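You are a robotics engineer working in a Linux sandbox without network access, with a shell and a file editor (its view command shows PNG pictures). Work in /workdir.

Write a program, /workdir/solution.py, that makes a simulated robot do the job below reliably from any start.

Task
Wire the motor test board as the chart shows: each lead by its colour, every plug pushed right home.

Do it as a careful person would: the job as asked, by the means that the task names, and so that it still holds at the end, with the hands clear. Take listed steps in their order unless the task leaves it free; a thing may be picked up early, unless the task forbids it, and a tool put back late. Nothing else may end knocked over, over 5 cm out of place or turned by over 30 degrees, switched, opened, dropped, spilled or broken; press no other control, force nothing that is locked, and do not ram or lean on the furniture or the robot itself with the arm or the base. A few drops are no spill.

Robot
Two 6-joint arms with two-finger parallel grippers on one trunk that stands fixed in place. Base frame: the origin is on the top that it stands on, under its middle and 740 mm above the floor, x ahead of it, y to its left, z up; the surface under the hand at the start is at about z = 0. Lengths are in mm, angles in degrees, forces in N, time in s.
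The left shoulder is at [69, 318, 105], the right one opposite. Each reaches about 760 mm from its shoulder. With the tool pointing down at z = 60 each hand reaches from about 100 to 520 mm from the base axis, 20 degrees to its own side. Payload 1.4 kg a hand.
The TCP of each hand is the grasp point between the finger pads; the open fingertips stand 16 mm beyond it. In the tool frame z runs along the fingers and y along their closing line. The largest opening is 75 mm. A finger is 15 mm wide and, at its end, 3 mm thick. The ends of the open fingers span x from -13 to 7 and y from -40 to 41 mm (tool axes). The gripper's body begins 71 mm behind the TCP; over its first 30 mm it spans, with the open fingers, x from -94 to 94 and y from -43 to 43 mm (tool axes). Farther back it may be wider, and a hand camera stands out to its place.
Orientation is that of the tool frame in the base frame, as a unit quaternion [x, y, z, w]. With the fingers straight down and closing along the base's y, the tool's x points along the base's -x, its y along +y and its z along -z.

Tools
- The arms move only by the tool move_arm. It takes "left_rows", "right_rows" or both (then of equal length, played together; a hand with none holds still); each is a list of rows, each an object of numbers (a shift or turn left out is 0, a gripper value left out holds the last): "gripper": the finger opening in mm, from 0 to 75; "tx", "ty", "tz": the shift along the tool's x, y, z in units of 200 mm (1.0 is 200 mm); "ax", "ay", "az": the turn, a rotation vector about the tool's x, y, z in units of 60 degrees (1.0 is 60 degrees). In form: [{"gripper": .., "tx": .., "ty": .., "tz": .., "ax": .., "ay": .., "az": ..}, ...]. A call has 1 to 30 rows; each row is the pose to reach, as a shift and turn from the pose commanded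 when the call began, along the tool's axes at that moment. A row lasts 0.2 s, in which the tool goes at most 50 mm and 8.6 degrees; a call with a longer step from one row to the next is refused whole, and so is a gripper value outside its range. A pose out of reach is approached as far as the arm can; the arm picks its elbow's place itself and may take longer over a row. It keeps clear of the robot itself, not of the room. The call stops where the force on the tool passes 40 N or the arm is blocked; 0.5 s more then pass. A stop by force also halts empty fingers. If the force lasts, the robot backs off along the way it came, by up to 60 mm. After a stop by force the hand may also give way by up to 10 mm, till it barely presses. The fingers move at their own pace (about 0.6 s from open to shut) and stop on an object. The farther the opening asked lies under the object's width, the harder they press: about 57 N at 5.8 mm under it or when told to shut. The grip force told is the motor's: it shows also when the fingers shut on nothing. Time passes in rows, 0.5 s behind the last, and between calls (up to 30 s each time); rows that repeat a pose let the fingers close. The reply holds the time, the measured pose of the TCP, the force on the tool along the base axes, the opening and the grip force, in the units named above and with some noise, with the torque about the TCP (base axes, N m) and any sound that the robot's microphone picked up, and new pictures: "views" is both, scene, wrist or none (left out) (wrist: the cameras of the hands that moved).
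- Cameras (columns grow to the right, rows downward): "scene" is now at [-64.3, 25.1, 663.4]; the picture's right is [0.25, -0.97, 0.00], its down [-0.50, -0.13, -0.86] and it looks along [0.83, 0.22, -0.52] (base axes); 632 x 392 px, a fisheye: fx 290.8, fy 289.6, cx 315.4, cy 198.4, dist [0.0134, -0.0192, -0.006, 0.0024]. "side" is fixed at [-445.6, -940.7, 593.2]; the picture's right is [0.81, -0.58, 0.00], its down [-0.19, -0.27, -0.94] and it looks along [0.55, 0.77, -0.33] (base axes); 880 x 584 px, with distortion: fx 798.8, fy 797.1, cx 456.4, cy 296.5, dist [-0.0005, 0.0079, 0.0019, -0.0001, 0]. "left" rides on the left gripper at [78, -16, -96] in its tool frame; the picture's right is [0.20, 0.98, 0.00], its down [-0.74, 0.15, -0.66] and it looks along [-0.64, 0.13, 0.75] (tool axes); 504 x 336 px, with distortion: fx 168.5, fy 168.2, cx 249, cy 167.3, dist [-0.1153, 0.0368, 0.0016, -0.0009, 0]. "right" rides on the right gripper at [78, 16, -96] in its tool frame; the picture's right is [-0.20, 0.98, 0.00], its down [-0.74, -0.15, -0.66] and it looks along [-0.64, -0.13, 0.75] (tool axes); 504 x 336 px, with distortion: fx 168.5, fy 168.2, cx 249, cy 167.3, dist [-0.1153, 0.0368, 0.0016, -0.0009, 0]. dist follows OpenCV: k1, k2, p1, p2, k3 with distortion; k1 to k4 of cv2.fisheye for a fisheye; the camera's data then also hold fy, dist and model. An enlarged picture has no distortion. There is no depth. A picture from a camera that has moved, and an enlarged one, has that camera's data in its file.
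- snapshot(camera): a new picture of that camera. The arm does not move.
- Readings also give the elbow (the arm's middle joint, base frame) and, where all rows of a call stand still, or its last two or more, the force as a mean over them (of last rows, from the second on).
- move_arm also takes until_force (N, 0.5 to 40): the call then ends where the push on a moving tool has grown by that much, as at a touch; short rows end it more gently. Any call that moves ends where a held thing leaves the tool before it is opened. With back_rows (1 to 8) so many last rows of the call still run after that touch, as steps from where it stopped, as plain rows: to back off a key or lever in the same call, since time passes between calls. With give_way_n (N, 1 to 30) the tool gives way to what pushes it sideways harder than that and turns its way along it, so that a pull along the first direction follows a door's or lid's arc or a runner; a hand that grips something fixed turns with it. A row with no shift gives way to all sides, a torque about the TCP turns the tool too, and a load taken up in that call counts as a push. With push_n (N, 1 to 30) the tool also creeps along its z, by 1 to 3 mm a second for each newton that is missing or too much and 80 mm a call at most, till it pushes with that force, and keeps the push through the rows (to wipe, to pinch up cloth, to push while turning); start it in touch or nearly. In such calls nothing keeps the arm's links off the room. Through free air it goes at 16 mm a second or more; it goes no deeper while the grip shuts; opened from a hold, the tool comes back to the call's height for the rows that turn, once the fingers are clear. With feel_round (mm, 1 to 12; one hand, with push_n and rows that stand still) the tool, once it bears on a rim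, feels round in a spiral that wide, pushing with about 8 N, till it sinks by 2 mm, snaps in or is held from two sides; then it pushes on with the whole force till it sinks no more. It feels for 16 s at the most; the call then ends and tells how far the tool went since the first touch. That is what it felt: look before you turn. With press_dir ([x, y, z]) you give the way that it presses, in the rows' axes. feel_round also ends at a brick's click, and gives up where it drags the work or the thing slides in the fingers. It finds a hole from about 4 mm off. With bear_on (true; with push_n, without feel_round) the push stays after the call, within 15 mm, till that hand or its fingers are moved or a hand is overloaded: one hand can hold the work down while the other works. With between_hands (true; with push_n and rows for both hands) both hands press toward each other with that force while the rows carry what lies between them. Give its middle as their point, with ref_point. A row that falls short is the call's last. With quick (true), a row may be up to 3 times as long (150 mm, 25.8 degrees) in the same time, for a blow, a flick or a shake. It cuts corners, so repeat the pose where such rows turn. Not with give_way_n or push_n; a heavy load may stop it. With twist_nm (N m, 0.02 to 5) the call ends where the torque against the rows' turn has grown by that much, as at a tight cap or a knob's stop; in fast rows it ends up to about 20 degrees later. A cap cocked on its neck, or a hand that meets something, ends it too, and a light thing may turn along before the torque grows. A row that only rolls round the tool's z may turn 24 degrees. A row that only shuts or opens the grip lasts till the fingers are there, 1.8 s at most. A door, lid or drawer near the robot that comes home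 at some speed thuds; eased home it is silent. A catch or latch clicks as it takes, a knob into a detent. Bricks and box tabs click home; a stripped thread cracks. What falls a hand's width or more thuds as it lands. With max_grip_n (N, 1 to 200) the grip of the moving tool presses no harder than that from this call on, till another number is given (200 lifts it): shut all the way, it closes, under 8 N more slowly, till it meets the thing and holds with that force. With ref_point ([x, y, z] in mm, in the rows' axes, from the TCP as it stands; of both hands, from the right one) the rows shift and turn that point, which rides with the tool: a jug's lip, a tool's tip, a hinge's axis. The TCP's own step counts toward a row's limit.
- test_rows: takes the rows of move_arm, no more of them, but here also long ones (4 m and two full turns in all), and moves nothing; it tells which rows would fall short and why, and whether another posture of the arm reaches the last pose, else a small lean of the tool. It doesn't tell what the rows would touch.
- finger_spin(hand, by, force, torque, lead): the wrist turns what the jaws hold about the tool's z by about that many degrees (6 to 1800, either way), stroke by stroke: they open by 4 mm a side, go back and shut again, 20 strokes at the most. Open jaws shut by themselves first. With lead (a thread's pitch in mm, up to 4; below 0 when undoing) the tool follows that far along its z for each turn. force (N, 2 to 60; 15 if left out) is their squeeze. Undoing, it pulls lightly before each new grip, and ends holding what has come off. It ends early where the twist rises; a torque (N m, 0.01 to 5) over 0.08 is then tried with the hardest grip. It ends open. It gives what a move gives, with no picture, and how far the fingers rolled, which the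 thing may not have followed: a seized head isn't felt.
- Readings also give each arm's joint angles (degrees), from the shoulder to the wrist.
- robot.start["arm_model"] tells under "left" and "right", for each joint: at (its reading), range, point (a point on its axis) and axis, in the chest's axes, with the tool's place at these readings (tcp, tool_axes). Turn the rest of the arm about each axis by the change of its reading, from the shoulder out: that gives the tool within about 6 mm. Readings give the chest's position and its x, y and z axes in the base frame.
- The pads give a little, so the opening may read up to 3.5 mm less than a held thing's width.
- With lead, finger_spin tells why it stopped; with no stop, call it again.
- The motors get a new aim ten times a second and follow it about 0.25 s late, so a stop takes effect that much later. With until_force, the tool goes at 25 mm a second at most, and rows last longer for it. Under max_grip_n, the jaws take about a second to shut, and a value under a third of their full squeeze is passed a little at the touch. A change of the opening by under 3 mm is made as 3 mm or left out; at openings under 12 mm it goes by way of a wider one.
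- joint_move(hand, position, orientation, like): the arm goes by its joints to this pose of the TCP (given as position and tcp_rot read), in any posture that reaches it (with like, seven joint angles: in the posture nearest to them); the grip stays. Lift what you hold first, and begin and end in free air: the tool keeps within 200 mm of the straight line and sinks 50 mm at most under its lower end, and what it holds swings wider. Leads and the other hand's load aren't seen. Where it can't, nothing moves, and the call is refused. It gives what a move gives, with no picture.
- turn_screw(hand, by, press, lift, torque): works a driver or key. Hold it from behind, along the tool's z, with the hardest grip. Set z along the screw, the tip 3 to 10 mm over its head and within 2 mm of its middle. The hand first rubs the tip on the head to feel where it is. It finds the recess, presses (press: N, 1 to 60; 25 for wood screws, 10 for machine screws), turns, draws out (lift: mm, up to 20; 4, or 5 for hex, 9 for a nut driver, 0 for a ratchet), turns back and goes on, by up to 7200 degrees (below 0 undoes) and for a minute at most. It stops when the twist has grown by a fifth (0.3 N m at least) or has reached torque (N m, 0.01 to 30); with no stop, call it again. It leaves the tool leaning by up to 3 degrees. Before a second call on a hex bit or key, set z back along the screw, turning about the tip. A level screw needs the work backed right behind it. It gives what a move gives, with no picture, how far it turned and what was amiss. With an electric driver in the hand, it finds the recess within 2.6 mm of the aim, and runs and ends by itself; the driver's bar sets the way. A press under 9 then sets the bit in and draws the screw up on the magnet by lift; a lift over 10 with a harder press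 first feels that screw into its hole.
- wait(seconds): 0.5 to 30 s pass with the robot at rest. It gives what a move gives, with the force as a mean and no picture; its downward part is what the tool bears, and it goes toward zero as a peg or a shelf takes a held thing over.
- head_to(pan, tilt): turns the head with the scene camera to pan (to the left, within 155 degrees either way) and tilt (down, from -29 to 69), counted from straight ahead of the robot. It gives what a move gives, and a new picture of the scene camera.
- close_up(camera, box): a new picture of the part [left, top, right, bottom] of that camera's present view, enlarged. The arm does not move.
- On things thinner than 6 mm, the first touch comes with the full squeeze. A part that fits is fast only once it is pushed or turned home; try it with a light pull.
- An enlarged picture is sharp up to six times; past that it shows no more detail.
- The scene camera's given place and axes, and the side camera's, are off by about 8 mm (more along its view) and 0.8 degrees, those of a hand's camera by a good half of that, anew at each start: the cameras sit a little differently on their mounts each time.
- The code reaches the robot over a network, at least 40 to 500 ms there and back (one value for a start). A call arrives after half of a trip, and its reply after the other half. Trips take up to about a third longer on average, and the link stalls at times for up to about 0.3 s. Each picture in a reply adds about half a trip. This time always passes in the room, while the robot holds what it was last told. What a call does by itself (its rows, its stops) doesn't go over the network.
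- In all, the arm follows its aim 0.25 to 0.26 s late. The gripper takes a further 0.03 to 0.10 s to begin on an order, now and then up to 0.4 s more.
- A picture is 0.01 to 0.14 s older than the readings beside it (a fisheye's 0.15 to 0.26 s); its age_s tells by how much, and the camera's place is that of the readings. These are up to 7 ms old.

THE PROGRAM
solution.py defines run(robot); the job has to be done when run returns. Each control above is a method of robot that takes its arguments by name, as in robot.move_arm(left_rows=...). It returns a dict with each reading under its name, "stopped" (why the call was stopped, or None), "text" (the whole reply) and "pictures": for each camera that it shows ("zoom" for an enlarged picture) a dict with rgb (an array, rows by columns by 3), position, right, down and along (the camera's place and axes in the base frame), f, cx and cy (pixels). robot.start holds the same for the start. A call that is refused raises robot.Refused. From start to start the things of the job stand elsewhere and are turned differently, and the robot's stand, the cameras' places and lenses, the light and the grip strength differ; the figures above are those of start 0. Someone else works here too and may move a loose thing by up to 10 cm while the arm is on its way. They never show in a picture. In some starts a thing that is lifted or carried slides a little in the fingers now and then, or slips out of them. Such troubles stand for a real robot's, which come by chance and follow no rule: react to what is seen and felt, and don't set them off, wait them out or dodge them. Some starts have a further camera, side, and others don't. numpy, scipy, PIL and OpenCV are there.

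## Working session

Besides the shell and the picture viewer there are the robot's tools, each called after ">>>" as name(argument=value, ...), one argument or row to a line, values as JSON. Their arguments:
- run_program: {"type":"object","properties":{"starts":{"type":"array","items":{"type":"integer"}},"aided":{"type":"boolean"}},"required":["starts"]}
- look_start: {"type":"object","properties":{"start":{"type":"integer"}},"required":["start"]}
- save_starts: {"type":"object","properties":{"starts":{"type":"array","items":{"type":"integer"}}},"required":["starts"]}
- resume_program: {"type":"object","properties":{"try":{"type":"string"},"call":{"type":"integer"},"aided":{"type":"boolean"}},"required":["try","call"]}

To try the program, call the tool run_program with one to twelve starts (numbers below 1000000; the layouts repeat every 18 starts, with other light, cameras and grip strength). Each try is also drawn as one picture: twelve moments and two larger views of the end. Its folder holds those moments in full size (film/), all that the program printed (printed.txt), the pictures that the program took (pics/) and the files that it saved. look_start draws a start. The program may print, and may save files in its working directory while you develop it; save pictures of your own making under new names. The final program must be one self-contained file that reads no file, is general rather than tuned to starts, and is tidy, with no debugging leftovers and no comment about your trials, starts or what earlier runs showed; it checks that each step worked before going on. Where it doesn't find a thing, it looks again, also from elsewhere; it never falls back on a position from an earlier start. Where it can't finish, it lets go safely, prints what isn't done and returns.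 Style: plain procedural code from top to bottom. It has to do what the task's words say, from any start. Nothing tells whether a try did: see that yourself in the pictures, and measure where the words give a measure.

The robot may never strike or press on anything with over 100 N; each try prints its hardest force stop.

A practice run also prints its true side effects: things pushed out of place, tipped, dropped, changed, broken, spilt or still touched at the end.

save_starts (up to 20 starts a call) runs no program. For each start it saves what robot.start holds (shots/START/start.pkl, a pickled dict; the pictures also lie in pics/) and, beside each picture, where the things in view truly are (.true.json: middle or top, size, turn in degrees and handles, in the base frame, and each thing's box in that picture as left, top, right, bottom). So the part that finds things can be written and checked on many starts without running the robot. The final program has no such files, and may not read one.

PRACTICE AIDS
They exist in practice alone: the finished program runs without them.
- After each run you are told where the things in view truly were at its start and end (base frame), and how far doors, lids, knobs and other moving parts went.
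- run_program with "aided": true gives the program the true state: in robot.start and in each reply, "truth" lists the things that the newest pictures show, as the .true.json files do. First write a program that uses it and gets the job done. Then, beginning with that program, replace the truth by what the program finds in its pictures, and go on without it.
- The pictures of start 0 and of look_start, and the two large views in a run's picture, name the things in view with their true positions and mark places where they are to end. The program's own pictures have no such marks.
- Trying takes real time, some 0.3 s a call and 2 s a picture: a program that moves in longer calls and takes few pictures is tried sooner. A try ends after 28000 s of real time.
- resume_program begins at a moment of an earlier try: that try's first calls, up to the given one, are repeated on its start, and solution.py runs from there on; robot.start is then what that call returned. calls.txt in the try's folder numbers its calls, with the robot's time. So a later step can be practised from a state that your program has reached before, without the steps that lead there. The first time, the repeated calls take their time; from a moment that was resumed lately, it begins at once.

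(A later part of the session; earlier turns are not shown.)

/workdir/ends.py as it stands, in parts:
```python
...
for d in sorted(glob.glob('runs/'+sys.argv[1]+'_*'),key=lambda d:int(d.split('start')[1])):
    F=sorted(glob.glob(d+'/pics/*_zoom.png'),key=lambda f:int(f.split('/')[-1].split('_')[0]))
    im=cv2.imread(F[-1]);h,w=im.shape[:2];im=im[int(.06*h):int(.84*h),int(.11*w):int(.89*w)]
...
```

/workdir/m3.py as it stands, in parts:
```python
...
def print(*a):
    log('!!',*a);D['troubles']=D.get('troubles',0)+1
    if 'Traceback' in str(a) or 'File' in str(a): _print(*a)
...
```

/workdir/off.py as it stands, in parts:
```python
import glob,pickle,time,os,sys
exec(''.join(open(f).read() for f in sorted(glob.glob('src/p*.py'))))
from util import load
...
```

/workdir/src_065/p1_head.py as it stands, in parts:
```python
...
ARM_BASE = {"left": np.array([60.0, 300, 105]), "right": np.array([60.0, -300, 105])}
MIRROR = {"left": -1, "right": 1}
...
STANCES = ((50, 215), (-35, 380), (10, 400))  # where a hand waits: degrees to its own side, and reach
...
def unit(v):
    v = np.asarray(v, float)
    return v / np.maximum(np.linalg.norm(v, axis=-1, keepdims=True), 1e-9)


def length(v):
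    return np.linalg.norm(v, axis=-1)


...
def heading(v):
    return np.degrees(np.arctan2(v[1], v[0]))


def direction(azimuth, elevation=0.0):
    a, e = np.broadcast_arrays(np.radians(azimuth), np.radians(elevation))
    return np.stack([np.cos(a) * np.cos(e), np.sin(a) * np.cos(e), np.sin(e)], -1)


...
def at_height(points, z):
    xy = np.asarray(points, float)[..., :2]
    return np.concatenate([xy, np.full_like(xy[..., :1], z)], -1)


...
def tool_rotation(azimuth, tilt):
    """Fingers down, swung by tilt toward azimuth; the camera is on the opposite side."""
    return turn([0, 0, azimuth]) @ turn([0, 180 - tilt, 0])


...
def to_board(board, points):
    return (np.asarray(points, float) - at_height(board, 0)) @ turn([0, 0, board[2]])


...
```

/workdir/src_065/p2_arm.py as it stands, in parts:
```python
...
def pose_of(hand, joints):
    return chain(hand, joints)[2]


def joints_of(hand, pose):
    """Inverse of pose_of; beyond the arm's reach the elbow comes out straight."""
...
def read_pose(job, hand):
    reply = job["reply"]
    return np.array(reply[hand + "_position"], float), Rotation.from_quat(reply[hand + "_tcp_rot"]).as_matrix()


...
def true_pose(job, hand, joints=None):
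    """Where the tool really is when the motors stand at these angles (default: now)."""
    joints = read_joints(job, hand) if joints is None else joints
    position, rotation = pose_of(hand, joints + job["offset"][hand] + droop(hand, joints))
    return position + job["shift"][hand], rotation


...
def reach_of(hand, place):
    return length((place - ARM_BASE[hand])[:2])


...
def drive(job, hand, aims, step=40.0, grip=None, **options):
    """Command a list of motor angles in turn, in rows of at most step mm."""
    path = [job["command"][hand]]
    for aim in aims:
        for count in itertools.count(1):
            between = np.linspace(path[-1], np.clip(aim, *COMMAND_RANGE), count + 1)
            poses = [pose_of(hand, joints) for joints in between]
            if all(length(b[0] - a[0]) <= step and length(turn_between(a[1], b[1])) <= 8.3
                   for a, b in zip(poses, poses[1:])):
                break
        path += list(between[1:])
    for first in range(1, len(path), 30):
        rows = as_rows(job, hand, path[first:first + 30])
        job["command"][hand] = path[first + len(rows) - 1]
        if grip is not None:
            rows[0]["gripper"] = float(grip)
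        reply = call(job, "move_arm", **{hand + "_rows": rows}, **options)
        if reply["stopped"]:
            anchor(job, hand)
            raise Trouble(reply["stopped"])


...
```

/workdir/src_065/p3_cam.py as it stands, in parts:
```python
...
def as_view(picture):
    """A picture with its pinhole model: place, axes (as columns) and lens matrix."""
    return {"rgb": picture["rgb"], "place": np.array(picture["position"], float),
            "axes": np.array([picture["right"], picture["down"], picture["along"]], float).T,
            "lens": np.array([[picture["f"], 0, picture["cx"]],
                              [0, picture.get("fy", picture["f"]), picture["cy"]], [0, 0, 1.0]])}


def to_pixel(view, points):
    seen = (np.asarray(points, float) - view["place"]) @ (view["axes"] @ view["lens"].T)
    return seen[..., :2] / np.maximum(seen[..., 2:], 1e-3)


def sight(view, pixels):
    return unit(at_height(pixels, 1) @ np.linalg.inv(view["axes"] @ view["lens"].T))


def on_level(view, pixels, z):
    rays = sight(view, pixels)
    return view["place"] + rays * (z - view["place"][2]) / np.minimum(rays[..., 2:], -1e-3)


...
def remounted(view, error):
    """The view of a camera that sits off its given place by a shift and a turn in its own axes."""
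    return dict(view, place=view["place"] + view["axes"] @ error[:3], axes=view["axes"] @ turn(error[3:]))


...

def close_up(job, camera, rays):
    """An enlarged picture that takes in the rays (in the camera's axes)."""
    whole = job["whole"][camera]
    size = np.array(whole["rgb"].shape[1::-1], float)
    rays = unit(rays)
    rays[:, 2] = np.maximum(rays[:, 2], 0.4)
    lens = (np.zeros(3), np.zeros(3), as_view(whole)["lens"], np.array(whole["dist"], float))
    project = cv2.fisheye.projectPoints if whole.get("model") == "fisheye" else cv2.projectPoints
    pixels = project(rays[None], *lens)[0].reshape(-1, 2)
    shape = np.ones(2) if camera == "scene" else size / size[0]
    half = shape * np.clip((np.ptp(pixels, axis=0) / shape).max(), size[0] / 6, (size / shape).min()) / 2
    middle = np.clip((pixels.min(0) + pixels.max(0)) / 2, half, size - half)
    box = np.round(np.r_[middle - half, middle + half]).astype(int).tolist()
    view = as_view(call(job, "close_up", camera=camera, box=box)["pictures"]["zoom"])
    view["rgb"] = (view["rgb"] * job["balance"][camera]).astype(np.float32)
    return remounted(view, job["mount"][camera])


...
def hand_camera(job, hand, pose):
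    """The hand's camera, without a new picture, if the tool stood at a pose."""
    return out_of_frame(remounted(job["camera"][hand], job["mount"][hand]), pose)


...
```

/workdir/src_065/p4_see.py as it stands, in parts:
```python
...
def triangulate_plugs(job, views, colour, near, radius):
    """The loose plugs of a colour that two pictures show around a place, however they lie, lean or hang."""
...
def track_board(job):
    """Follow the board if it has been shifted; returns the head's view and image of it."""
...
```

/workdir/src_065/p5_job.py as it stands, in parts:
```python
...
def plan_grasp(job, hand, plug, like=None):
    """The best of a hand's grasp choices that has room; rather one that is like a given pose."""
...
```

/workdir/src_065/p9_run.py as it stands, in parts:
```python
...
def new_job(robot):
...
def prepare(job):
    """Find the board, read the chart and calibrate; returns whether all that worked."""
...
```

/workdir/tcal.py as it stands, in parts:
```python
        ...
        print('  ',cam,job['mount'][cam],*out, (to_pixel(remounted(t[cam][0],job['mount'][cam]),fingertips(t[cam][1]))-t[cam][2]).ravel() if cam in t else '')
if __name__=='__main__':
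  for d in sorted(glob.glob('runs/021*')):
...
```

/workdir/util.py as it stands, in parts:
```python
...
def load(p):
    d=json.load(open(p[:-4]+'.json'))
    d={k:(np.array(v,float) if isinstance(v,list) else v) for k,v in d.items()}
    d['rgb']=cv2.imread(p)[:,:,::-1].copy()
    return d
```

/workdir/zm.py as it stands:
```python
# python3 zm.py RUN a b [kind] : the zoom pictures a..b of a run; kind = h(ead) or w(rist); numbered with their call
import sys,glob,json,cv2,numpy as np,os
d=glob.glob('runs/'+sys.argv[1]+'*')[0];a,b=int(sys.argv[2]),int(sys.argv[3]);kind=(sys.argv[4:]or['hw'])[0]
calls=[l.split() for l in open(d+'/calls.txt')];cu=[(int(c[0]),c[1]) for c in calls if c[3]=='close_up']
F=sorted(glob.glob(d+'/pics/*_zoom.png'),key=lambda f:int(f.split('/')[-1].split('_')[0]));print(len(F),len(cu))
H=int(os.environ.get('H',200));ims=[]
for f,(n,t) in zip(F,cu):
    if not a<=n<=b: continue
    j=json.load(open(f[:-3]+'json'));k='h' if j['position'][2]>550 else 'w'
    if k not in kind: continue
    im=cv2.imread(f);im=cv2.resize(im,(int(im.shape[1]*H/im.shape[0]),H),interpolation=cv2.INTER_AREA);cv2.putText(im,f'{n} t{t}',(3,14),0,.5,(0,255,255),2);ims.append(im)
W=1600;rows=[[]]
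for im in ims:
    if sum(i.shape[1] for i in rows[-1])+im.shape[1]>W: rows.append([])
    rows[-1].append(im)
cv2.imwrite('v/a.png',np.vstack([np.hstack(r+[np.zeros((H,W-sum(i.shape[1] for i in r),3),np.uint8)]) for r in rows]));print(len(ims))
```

```bash
cd /workdir && cat > rp.py <<'EOF'
# offline replay of a plain run's pictures: rebuild(run) -> job ; hview(job,n), wview(job,n)
import sys,glob,json,cv2,numpy as np,pickle,os,types,util
S=types.ModuleType('S');exec(''.join(open(f).read() for f in sorted(glob.glob('src/p*.py'))),S.__dict__)
CAM=pickle.load(open(glob.glob('runs/064_start74/job*.pkl')[0],'rb'))['camera']
class R:
    def __init__(s,run):
        s.d=d=glob.glob('runs/'+run+'*')[0]
        s.calls=[l.split() for l in open(d+'/calls.txt')];s.cu=[int(c[0]) for c in s.calls if c[3]=='close_up']
        s.F=dict(zip(s.cu,sorted(glob.glob(d+'/pics/*_zoom.png'),key=lambda f:int(f.split('/')[-1].split('_')[0]))));s.i=0
    def meta(s,n): return json.load(open(s.F[n][:-3]+'json'))
    def head(s,n): return s.meta(n)['position'][2]>550
    def pose(s,n,hand):
        j=s.meta(n);ax=np.array([j['right'],j['down'],j['along']]).T;u,_,v=np.linalg.svd(ax@CAM[hand]['axes'].T);r=u@v
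        return np.array(j['position'])-r@CAM[hand]['place'],r
    def hand(s,n):
        def bad(h):
            p=s.pose(n,h);q=S.joints_of(h,p)
            return S.length(S.pose_of(h,q)[0]-p[0])+np.maximum(0,np.maximum(S.JOINT_MIN-4-q,q-S.JOINT_MAX-3)).sum()+S.reach_of(h,p[0])/1000
        return min(S.HANDS,key=bad)
def setpose(job,h,p): job['reply'][h+'_position']=p[0];job['reply'][h+'_tcp_rot']=S.Rotation.from_matrix(p[1]).as_quat()
def parked(job,h,stance=S.STANCES[0]):
    az=-S.MIRROR[h]*stance[0];setpose(job,h,(S.at_height(S.ARM_BASE[h]+stance[1]*S.direction(az),160),S.tool_rotation(az,10)))
def rebuild(run):
    r=R(run);cache='v/job_'+run+'.pkl'
    if os.path.exists(cache): job=pickle.load(open(cache,'rb'));job['r']=r;return job
    start={'pictures':{c:util.load(f'{r.d}/pics/000_{c}.png') for c in('scene','left','right')},'left_opening':50,'right_opening':50}
    j={'reply':start};[parked(j,h) for h in S.HANDS]
    job=S.new_job(types.SimpleNamespace(start=start));job['camera']=CAM
    def call(job,control,**k):
        z=util.load(r.F[r.cu[r.i]])
        if control=='close_up': r.i+=1
        return {'pictures':{'zoom':z,'scene':z}}
    def nxt(job,h,*a,**k): setpose(job,h,r.pose(r.cu[r.i],h))
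    keep={k:getattr(S,k) for k in('call','settle','slide','travel','anchor','park')}
    S.call=call;S.settle=S.slide=nxt;S.travel=S.anchor=lambda *a,**k:None;S.park=parked
    assert S.prepare(job);S.__dict__.update(keep);job['robot']=None;job['first']=r.cu[r.i]
    pickle.dump(job,open(cache,'wb'));job['r']=r;return job
def view(job,n,hand=None):
    r=job['r'];v=S.as_view(util.load(r.F[n]));c='scene' if r.head(n) else hand or r.hand(n)
    v['rgb']=(v['rgb']*job['balance'][c]).astype(np.float32);[parked(job,h) for h in S.HANDS]
    if c=='scene': return S.remounted(v,job['mount'][c])
    setpose(job,c,r.pose(n,c));k=S.hand_camera(job,c,S.true_pose(job,c));return dict(v,place=k['place'],axes=k['axes'],hand=c)
def centre(v,z=10): return S.on_level(v,np.array(v['rgb'].shape[1::-1])/2,z)
def track(job,n):
    v=view(job,n);keep=S.look_from_head;S.look_from_head=lambda *a:v;S.track_board(job);S.look_from_head=keep
def draw(v,plugs):
    im=np.uint8(np.clip(v['rgb'][...,::-1],0,255)).copy()
    for (m,w),q in plugs:
        s=S.unit(np.cross(w,m-v['place']));pts=[m+a*w+k*r*s for k in(1,-1) for a,r in list(zip(S.PLUG_ALONG,S.PLUG_RADIUS))[::k]]
        px=S.to_pixel(v,np.array(pts));cv2.polylines(im,[np.int32(px*8)],True,(255,0,255),1,cv2.LINE_AA,3);cv2.putText(im,f'{q:.2f}',tuple(np.int32(px[0])),0,.6,(0,255,255),2)
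    return im
def say(job,found): return [(S.to_board(job['board'],p[0]).round().astype(int).tolist(),round(S.heading(p[1])),round(np.degrees(np.arcsin(p[1][2]))),round(float(q),2)) for p,q in found[:3]]
np.set_printoptions(precision=1,suppress=True,linewidth=200)
if __name__=='__main__':
    for run in sys.argv[1:]:
        job=rebuild(run);print(run,job['board'],job['offset'],job['shift'],job['first'])
EOF
export OMP_NUM_THREADS=1; (python3 rp.py 065_start90 065_start84 065_start80 & python3 rp.py 065_start91 065_start87 065_start85; wait)
```

```text
Traceback (most recent call last):
Traceback (most recent call last):
  File "/workdir/rp.py", line 4, in <module>
    CAM=pickle.load(open(glob.glob('runs/064_start74/job*.pkl')[0],'rb'))['camera']
        ~~~~~~~~~~~~~~~~~~~~~~~~~~~~~~~~~~~~~~~~~~~~~~~~~~~~~~~~~~~~~~~~~^^^^^^^^^^
  File "/workdir/rp.py", line 4, in <module>
    CAM=pickle.load(open(glob.glob('runs/064_start74/job*.pkl')[0],'rb'))['camera']
        ~~~~~~~~~~~~~~~~~~~~~~~~~~~~~~~~~~~~~~~~~~~~~~~~~~~~~~~~~~~~~~~~~^^^^^^^^^^
TypeError: tuple indices must be integers or slices, not str
TypeError: tuple indices must be integers or slices, not str
```

```bash
cd /workdir && cat dbg.py | head -60; python3 - <<'EOF'
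import pickle,glob
t=pickle.load(open(glob.glob('runs/064_start74/job*.pkl')[0],'rb'));print([type(x) for x in t],list(t[0])[:50])
EOF
```

```text
# ======== development only
import pickle,time,traceback,glob,os
np.set_printoptions(precision=1,suppress=True,linewidth=200)
D={'steps':[],'n':0,'rec':[],'t0':time.time(),'log':[],'truth':[]}
_call=call
def call(job,control,**kw):
    t=time.time();D['n']+=1
    r=_call(job,control,**kw)
    if r.get('truth') and r.get('pictures'): D['truth']=r['truth']
    odd=[l for l in r['text'].split('\n') if l and not l.startswith(('left','right','chest','head','clock','Picture','picture','truth'))]
    D['log'].append((D['n'],control,round(time.time()-t,1),r.get('clock'),odd))
    odd=[o[:170] for o in odd if not o.startswith('stops so far')]
    if odd and (control!="test_rows" or "would fall" in str(odd) and "push" in [f.name for f in traceback.extract_stack()]) and control not in("close_up",'head_to','snapshot'): log('   >>',odd,[f.name for f in traceback.extract_stack()[-7:-1] if f.name not in('g','drive','move')] if odd!=['heard: snap'] else '')
    return r
def state(job): return pickle.loads(pickle.dumps({k:v for k,v in job.items() if k not in('looks','robot','whole','heaps','reply','camera')}|{'reply':{k:v for k,v in job['reply'].items() if k!='pictures'}}))
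def rec(kind,job,view=None,**kw):
    if view is not None: view=dict(view,rgb=np.uint8(np.clip(view['rgb']+.5,0,255)))
    D['rec'].append(dict(kind=kind,n=D['n'],view=view,truth=D['truth'],job=state(job),**kw))
def true_plugs(colour,near=None):
    T=[t for t in D['truth'] if t['name']==colour+' plug']
    if near is not None: T.sort(key=lambda t:length(np.array(t['centre'])-near))
    return T
def say(job,*a): print(f"[{D['n']} t{job['reply']['clock']:.0f} r{time.time()-D['t0']:.0f}]",*a)
def save(job,name):
    pickle.dump(({k:v for k,v in job.items() if k!='robot'},D['n']),open(name+'.pkl','wb'))
def restore(robot):
    for f in sorted(glob.glob('/workdir/runs/*/job*.pkl'))[::-1]:
        job,n=pickle.load(open(f,'rb'))
        if all(np.allclose(job['reply'][h+k],robot.start[h+k],atol=a) for h in HANDS for k,a in(('_position',.35),('_joint angles',.11))) and abs(job['reply']['clock']-robot.start['clock'])<1.5:
            job={**new_job_keys(),**job,'robot':robot};D['n']=n;return job
def run(robot):
    job=new_job(robot) if robot.start['clock']<0.5 else restore(robot)
    try: main(job)
    except Exception: print(traceback.format_exc()[-300:])
    finally:
        pickle.dump((D['rec'],{k:job[k] for k in('heaps','camera')}),open('rec.pkl','wb'));pickle.dump(D['log'],open('log.pkl','wb'))
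def new_job_keys():
    class R: start=pickle.load(open('/workdir/shots/0/start.pkl','rb'))
    return new_job(R)
[<class 'dict'>, <class 'int'>] ['reply', 'whole', 'wiring', 'chart', 'walls', 'heaps', 'seated', 'snapped', 'home depth', 'seated looks', 'last seen', 'caught', 'trails', 'put down', 'mistaken', 'failed grasps', 'failed pushes', 'pressed', 'busy', 'held', 'tether', 'eye', 'command', 'camera', 'offset', 'shift', 'mount', 'balance', 'board', 'looks', 'empty looks', 'tries', 'setbacks']
```

```bash
cd /workdir && sed -i "s/'rb'))\['camera'\]/'rb'))[0]['camera']/" rp.py; export OMP_NUM_THREADS=1; (python3 rp.py 065_start90 065_start84 065_start80 & python3 rp.py 065_start91 065_start87 065_start85; wait)
```

```text
065_start90 [321.9 207.7   0.3] {'left': array([ 0.1, -0.4, -0.6,  0.2, -1.3,  4.6]), 'right': array([ 0.2, -1.1, -0.1, -0.1, -1.2, -1.3])} {'left': array([ 2.5, 10.4, -1.2]), 'right': array([ 4.5,  4.8, -6.9])} 73
065_start84 [279.1 150.7   0.1] {'left': array([-0.2, -0.4, -0.9,  2.1, -1.5,  0.5]), 'right': array([ 0.2, -1. ,  0.1,  2.8,  3.1, -1.8])} {'left': array([ 6.8, -3.7, -5.1]), 'right': array([ 6.1,  3.7, -4.5])} 76
065_start80 [320.3  49.4  -6. ] {'left': array([-0.4, -0.8, -0.8,  3.3,  0.9, -5.3]), 'right': array([-0.6, -0.7,  0.2,  0.6, -1. ,  2.2])} {'left': array([ 4.5, -7.6, -5.6]), 'right': array([ 0.2,  1.3, -0.1])} 74
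065_start91 [290.6 186.8   1.2] {'left': array([ 0.4, -0.3, -1. , -1. ,  2.1,  3.7]), 'right': array([ 0.3, -1. , -0.5, -1.3,  0.7, -1.9])} {'left': array([-1.7, -3.1, -1.9]), 'right': array([-1.4,  3.1, -4.8])} 75
065_start87 [332.3 253.    4.4] {'left': array([-0.2, -0.8, -0.2, -0.9,  1. ,  1.2]), 'right': array([-0.5, -1.3, -0.1, -1.1, -0.6,  0.5])} {'left': array([ 2.8, -7.4, -1.1]), 'right': array([-4.6,  3.5, -6.5])} 72
065_start85 [273.  308.4   1.7] {'left': array([ 0.2, -0.4, -0.8, -1.7,  2.6, -4.2]), 'right': array([ 0.5, -0.5, -0.6,  0. , -0.6,  1.7])} {'left': array([-8.4, -2.9,  0.2]), 'right': array([ 7.9, -0.5, -3.9])} 74
```

```bash
cd /workdir && cat > pairs.py <<'EOF'
# python3 pairs.py RUN:a:b:colour ... -> stereo pairs between calls a and b, refitted
from rp import *
ims=[];H=int(os.environ.get('H',200))
def pairs(r): return [(a,b) for a,b in zip(r.cu,r.cu[1:]) if b==a+3 and not r.head(a) and [c[3] for c in r.calls[a:a+2]]==['move_arm','wait'] and a>76]
def nearof(job,V):
    o=[v['place'] for v in V];d=[S.sight(v,np.array(v['rgb'].shape[1::-1])/2) for v in V]
    return np.mean([centre(v,12) for v in V],0)
if __name__=='__main__':
  for arg in sys.argv[1:]:
    run,a,b,c=arg.split(':');job=rebuild('065_start'+run);r=job['r']
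    for p in pairs(r):
        if not int(a)<=p[0]<=int(b): continue
        V=[view(job,n) for n in p];rad=170 if V[1]['place'][2]>230 else 55
        near=nearof(job,V);f=S.triangulate_plugs(job,V,c,near,rad);print(run,p,V[0]['hand'],rad,say(job,f))
        for v,n in zip(V,p):
            im=draw(v,f[:2]);im=cv2.resize(im,(H*3//2,H),interpolation=cv2.INTER_AREA);cv2.putText(im,f'{run} {n}',(3,14),0,.5,(0,255,255),2);ims.append(im)
  k=1800//(H*3)*2;ims+=[0*ims[0]]*(-len(ims)%k);cv2.imwrite('v/a.png',np.vstack([np.hstack(ims[i:i+k]) for i in range(0,len(ims),k)]))
EOF
OMP_NUM_THREADS=1 python3 pairs.py 90:585:700:white 91:418:500:green
```

```text
90 (590, 593) right 55 [([108, -197, 18], -163, -2, 0.67)]
90 (614, 617) left 170 [([108, -190, 5], -163, -1, 0.9)]
90 (621, 624) right 55 [([108, -193, 15], -168, -6, 0.59)]
90 (639, 642) left 170 [([101, -198, 8], -138, -6, 0.94), ([217, -66, 12], 74, 14, 0.44), ([157, -168, 73], -43, -10, 0.37)]
90 (642, 645) left 55 [([102, -197, 7], -138, -13, 0.68)]
90 (645, 648) left 55 [([104, -197, 5], -137, -12, 0.67)]
90 (666, 669) right 55 [([87, -189, 19], -152, -11, 0.68)]
90 (669, 672) left 55 [([87, -187, 8], -157, -26, 0.77)]
90 (672, 675) left 55 [([83, -190, 10], -158, -24, 0.91)]
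90 (675, 678) left 55 [([89, -188, 16], -154, -15, 0.63)]
90 (678, 681) right 55 []
90 (681, 684) left 55 [([84, -190, 12], -157, -22, 0.88)]
90 (684, 687) left 55 [([85, -188, 10], -157, -24, 0.93)]
91 (423, 426) right 55 [([2, -180, 7], -152, -5, 0.94), ([11, -173, 17], 40, 6, 0.35)]
91 (445, 448) right 170 [([1, -191, 5], -143, -27, 0.99)]
91 (452, 455) right 55 [([4, -194, 23], -150, -2, 0.57)]
91 (455, 458) left 55 [([0, -197, 24], -149, 0, 0.62)]
91 (458, 461) right 55 [([1, -181, 8], -152, -4, 0.95)]
91 (470, 473) right 170 [([5, -193, 5], -150, -11, 0.81)]
91 (473, 476) right 170 [([2, -192, 5], -145, -22, 0.94)]
91 (476, 479) right 170 [([2, -191, 5], -144, -23, 0.97)]
```

View /workdir/v/a.png

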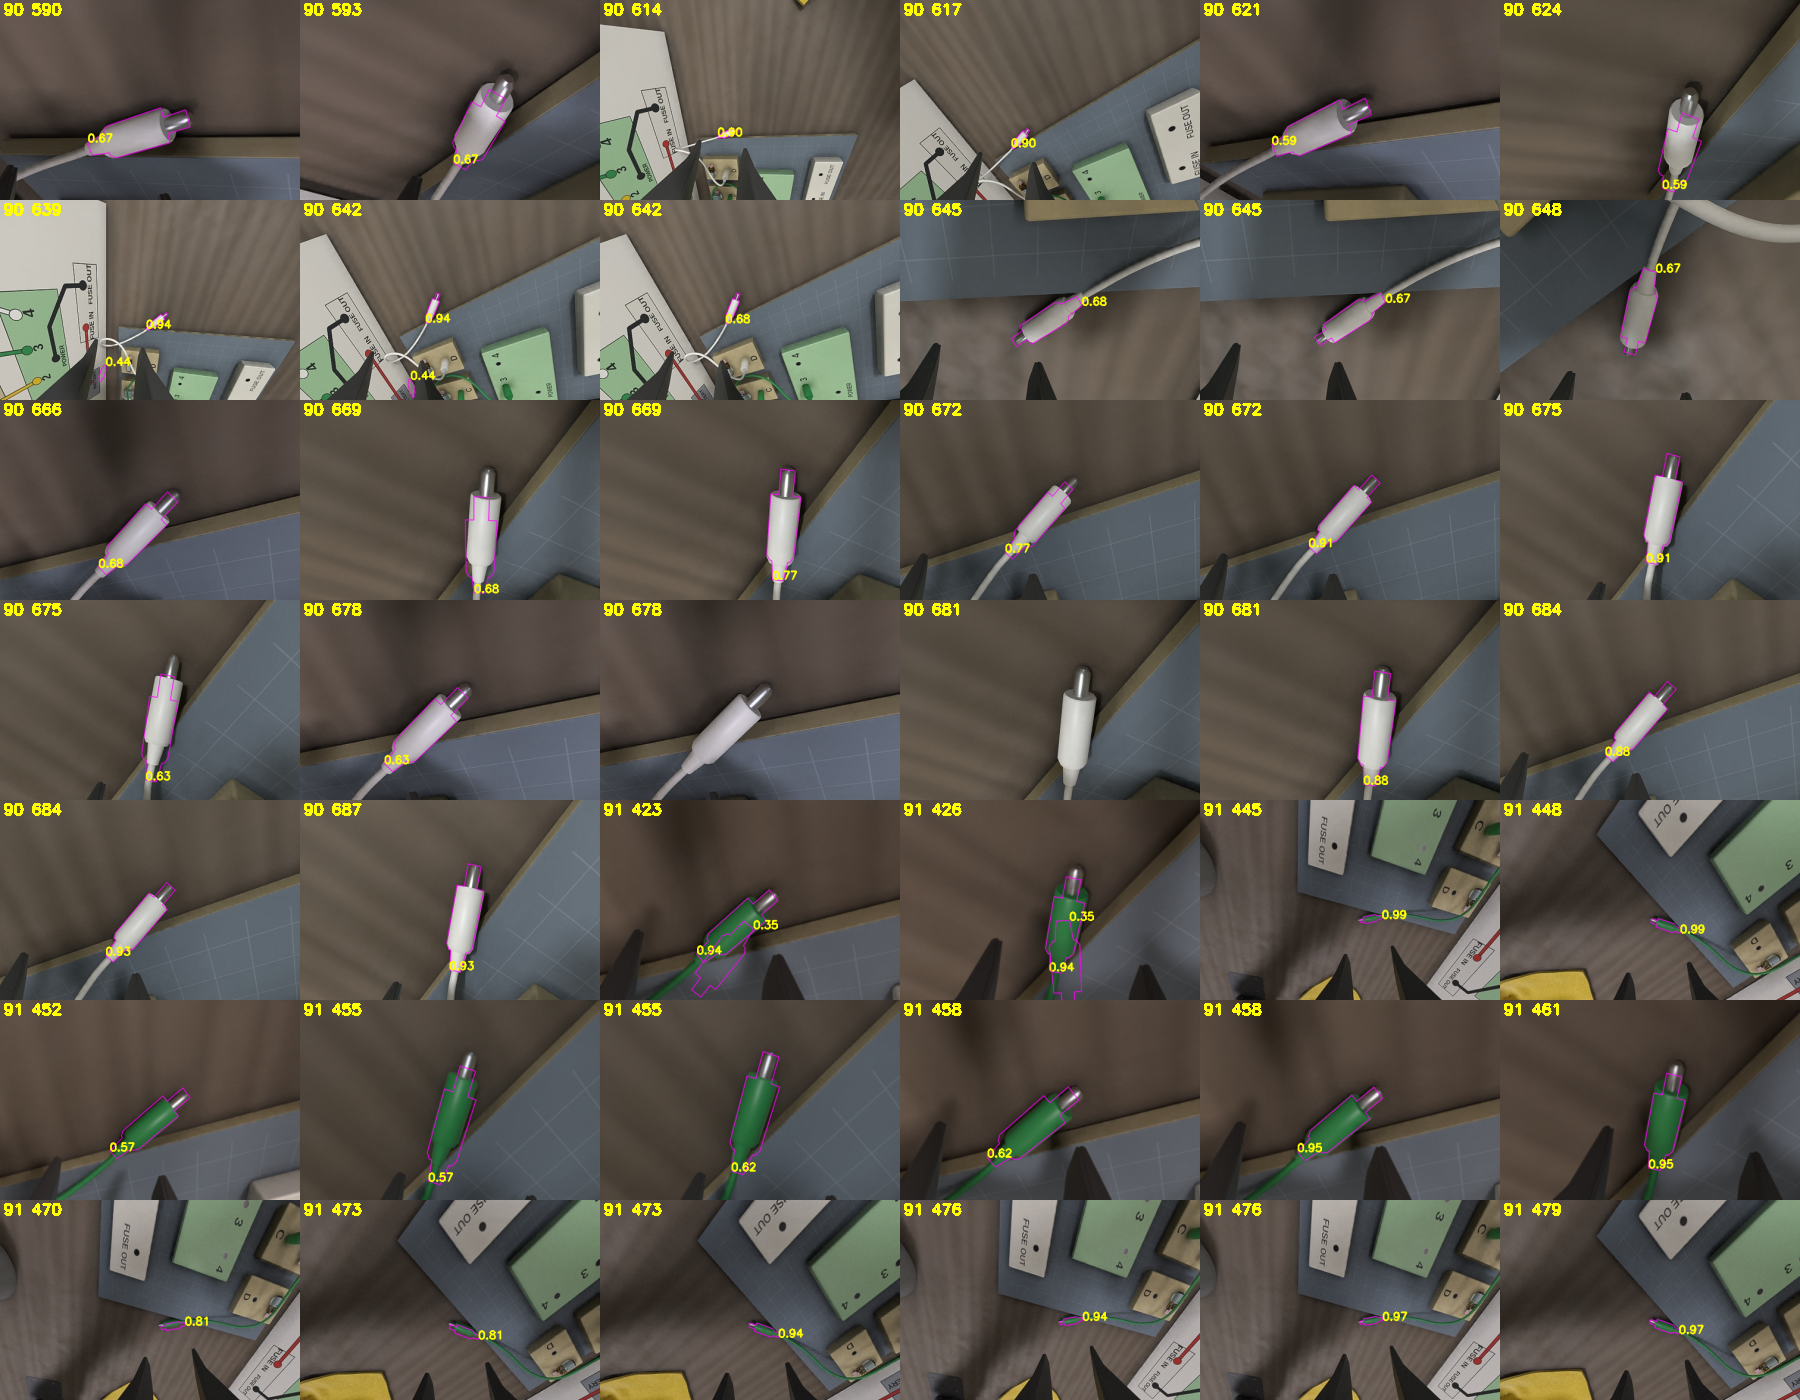

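```bash
cd /workdir && cat > t30.py <<'EOF'
from pairs import *
for run,c,ps in(('90','white',[(590,593),(621,624),(645,648),(666,669),(678,681)]),('91','green',[(423,426),(445,448),(452,455),(458,461),(470,473)])):
    job=rebuild('065_start'+run)
    for p in ps:
        V=[view(job,n,'left') for n in p];near=nearof(job,V);rad=170 if V[1]['place'][2]>230 else 55
        f=S.triangulate_plugs(job,V,c,near,rad);k=S.in_sight;S.in_sight=lambda j,v,p:np.ones(len(p),bool)
        g=S.triangulate_plugs(job,V,c,near,rad);S.in_sight=k
        pl=[S.plan_grasp(job,h,g[0][0]) for h in S.HANDS]
        print(run,p,say(job,f),'| no occlusion test',say(job,g),[(round(x[0]),x[2]) for x in pl])
EOF
OMP_NUM_THREADS=1 python3 t30.py; sed -n 624,720p runs/065_start90/calls.txt | awk '{printf "%s:%s:%s ",$1,$2,substr($4,1,5)}'
```

```text
90 (590, 593) [] | no occlusion test [([109, -189, 6], -164, -5, 0.94)] [(387, 28), (156, 28)]
90 (621, 624) [([109, -189, 6], -164, -6, 0.94)] | no occlusion test [([109, -189, 6], -164, -6, 0.94)] [(348, 28), (148, 28)]
90 (645, 648) [([104, -197, 5], -137, -12, 0.67)] | no occlusion test [([104, -197, 5], -137, -12, 0.67)] [(215, 28), (93, 28)]
90 (666, 669) [([86, -188, 11], -157, -23, 0.92)] | no occlusion test [([86, -188, 11], -157, -23, 0.92)] [(7, 28), (137, 28)]
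90 (678, 681) [([85, -189, 10], -157, -23, 0.85)] | no occlusion test [([85, -189, 10], -157, -23, 0.85)] [(57, 28), (49, 28)]
91 (423, 426) [] | no occlusion test [([3, -190, 6], -152, -5, 1.09)] [(270, 28), (255, 16)]
91 (445, 448) [([6, -204, 17], -130, -48, 0.71)] | no occlusion test [([6, -204, 17], -130, -48, 0.71)] [(-20, 28), (-11, 28)]
91 (452, 455) [([1, -191, 7], -152, -4, 0.99)] | no occlusion test [([1, -191, 7], -152, -4, 0.99)] [(264, 28), (108, 28)]
91 (458, 461) [] | no occlusion test [([2, -192, 6], -152, -5, 1.09)] [(264, 28), (108, 28)]
91 (470, 473) [([9, -205, 15], -153, 6, 0.87), ([5, -201, 29], 8, -30, 0.38)] | no occlusion test [([9, -205, 15], -153, 6, 0.87), ([5, -201, 29], 8, -30, 0.38)] [(2, 28), (10, 28)]
624:903.4:close 625:906.0:move_ 626:907.0:move_ 627:908.0:move_ 628:909.0:move_ 629:910.6:move_ 630:911.8:move_ 631:912.8:move_ 632:914.0:move_ 633:915.6:move_ 634:922.2:move_ 635:923.6:head_ 636:924.0:close 637:930.5:move_ 638:931.8:wait 639:932.0:close 640:933.8:move_ 641:935.0:wait 642:935.3:close 643:942.9:move_ 644:944.1:wait 645:944.4:close 646:946.1:move_ 647:947.4:wait 648:947.7:close 649:949.7:move_ 650:950.7:move_ 651:952.2:move_ 652:953.4:move_ 653:955.0:move_ 654:958.5:move_ 655:959.5:move_ 656:960.7:move_ 657:962.2:move_ 658:969.1:move_ 659:973.3:move_ 660:974.5:head_ 661:974.9:close 662:976.9:head_ 663:977.3:close 664:985.3:move_ 665:986.5:wait 666:986.8:close 667:988.7:move_ 668:990.0:wait 669:990.2:close 670:995.3:move_ 671:996.5:wait 672:996.8:close 673:998.6:move_ 674:999.9:wait 675:1000.1:close 676:1003.4:move_ 677:1004.7:wait 678:1004.9:close 679:1006.6:move_ 680:1008.0:wait 681:1008.4:close 682:1012.1:move_ 683:1013.4:wait 684:1013.6:close 685:1015.3:move_ 686:1016.5:wait 687:1016.8:close 688:1018.7:move_ 689:1019.6:move_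 690:1021.5:move_ 691:1022.6:move_ 692:1023.6:move_ 693:1024.8:move_ 694:1026.4:move_ 695:1032.2:move_ 696:1033.9:head_ 697:1034.4:close 698:1039.7:move_ 699:1041.0:move_ 700:1042.0:move_ 701:1042.9:move_ 702:1044.3:move_ 703:1045.7:move_ 704:1047.3:move_ 705:1048.5:move_ 706:1049.8:move_ 707:1050.9:move_ 708:1052.3:move_ 709:1056.5:move_ 710:1060.5:move_ 711:1063.5:move_ 712:1064.6:move_ 713:1070.6:move_ 714:1071.8:move_ 715:1072.9:move_ 716:1074.5:move_ 717:1081.3:move_ 718:1086.1:move_ 719:1087.3:head_ 720:1087.7:close 
```

```bash
cd /workdir; H=160 python3 zm.py 065_start80 480 1300 h
```

```text
399 399
33
```

View /workdir/v/a.png

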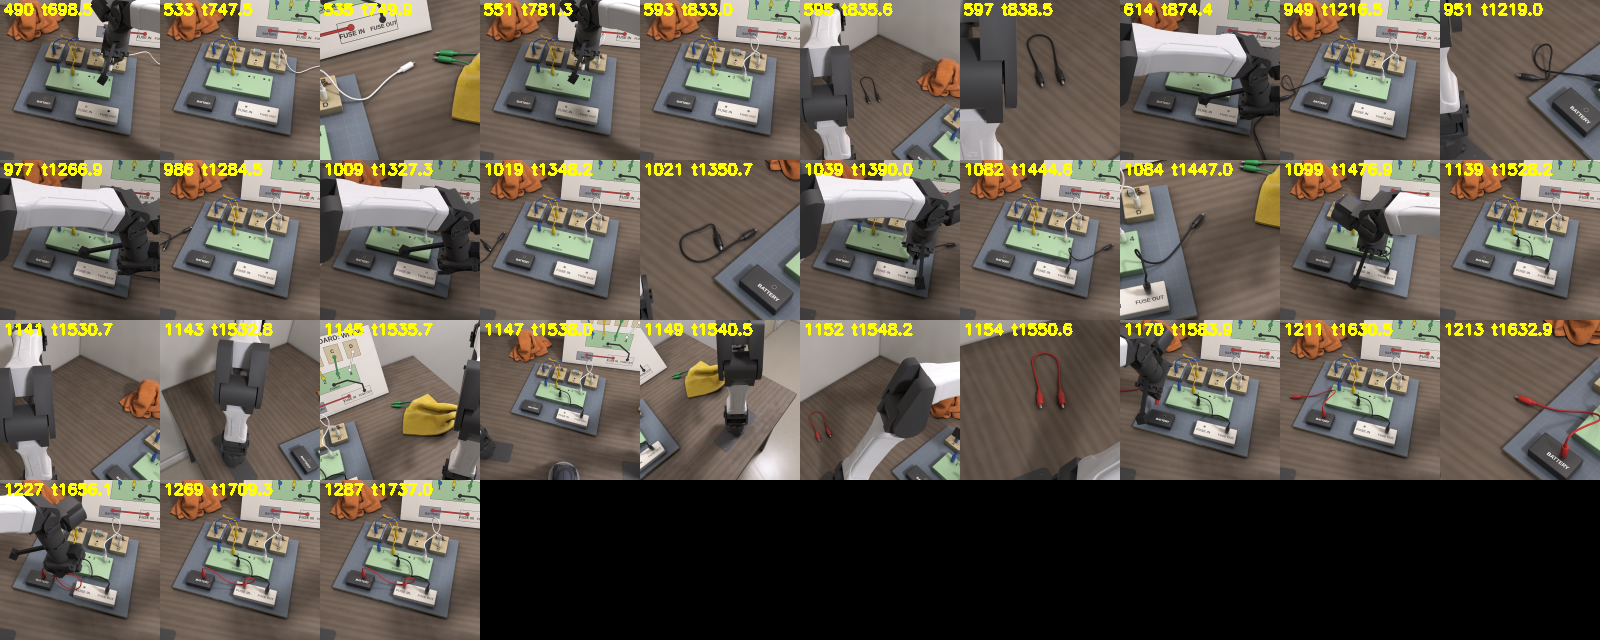

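```bash
cd /workdir && H=230 python3 zm.py 065_start80 614 1082 w; sed -n 614,950p runs/065_start80/calls.txt | awk '{d=$2-p;p=$2; c=substr($4,1,1); if(c=="m") printf "m%.1f ",d; else printf "%s ",(c=="c"?"C"$1:c)}'; python3 - <<'EOF'
import pickle,glob,collections
c=collections.Counter()
for f in glob.glob('runs/0[456]*/log.pkl'):
    for n,ctl,t,clk,odd in pickle.load(open(f,'rb')):
        for o in odd:
            if o.startswith('heard'): c[(ctl,o)]+=1
print();print(c.most_common())
EOF
```

```text
399 399
22
C614 C615 m1.8 C617 m2.0 m0.9 m1.2 m1.0 m1.5 m1.4 m1.0 m1.0 m0.9 m1.0 m1.0 m1.3 C630 t m2.2 m1.0 m0.9 m1.0 m1.4 m0.9 C638 m1.7 m1.4 t m1.8 t m1.6 t m1.1 t m1.2 t m1.2 t m2.2 m0.9 m1.2 m0.9 m1.0 m1.0 m0.9 m1.0 m1.0 m1.0 m1.3 t m1.7 t m1.8 t m1.4 t m1.2 t m1.2 t m2.8 m1.0 m1.4 m0.9 m1.0 m1.4 t m1.4 t m1.3 t m1.1 t m1.2 t m1.0 t m2.0 m1.0 m1.2 m0.9 m1.0 m1.0 m0.9 m1.0 m1.0 m0.9 m1.5 t m1.6 t m1.6 t m1.2 t m1.2 t m1.2 t m2.2 m1.0 m1.1 m1.1 m0.9 m1.0 m1.0 m1.0 m0.9 m1.0 m1.6 t m1.8 t m1.8 t m1.3 t m1.2 t m1.1 t m2.6 m0.9 m1.8 m1.0 m1.0 m0.9 m1.0 m1.0 m0.9 m1.0 m2.0 m0.9 C747 m1.5 m1.0 m0.9 m1.0 m1.0 m1.0 m0.9 m1.0 m1.7 t m1.4 t m1.6 t m1.1 t m1.2 t m1.1 t m2.1 m1.0 m1.2 m1.0 m0.9 m1.0 m1.0 m0.9 m1.0 m0.9 m1.8 t m1.7 t m1.7 t m1.3 t m1.2 t m1.2 t m2.6 m1.0 m1.4 m0.9 m1.0 m1.0 m1.0 m0.9 m1.0 m0.9 m1.8 t m1.4 t m1.0 m1.0 m1.1 m1.0 m1.1 m0.9 m1.0 m1.0 m0.9 m1.0 m1.8 t m1.4 t m1.0 m0.9 m1.2 m1.1 m1.0 m1.0 m0.9 m1.0 m1.0 m0.9 m1.8 t m1.3 t m1.0 m0.9 m1.8 m1.0 m1.0 m0.9 m1.0 m1.0 m0.9 m1.0 m2.0 m1.0 C844 m1.8 m1.0 m1.0 m0.9 m1.0 m1.0 m0.9 m1.0 m2.0 m0.9 C855 m1.5 m1.0 m0.9 m1.0 m1.0 m1.0 m0.9 m1.0 m1.7 t m1.4 t m1.3 t m1.2 t m1.2 t m0.9 t m2.0 m0.9 m1.2 m1.0 m1.0 m0.9 m1.0 m0.9 m1.0 m1.0 m1.7 t m1.6 t m1.6 t m1.1 t m1.1 t m1.2 t m2.2 m1.1 m1.4 m0.9 m1.0 m0.9 m1.0 m1.0 m0.9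 m1.0 m1.8 t m1.1 t m1.0 m1.0 m1.1 m1.0 m1.0 m0.9 m1.0 m0.9 m1.0 m1.0 m1.8 t m1.2 t m0.9 m1.0 m1.3 m0.9 m1.0 m0.9 m1.0 m1.0 m1.0 m0.9 m1.8 t m1.2 t m0.9 m1.0 m1.5 m5.5 m0.9 m5.8 m1.6 m3.7 h C949 h 
[(('move_arm', 'heard: snap'), 363), (('move_arm', 'heard: pop'), 45), (('move_arm', 'heard: thud'), 2), (('move_arm', 'heard: pop, pop'), 1), (('joint_move', 'heard: pop'), 1)]
```

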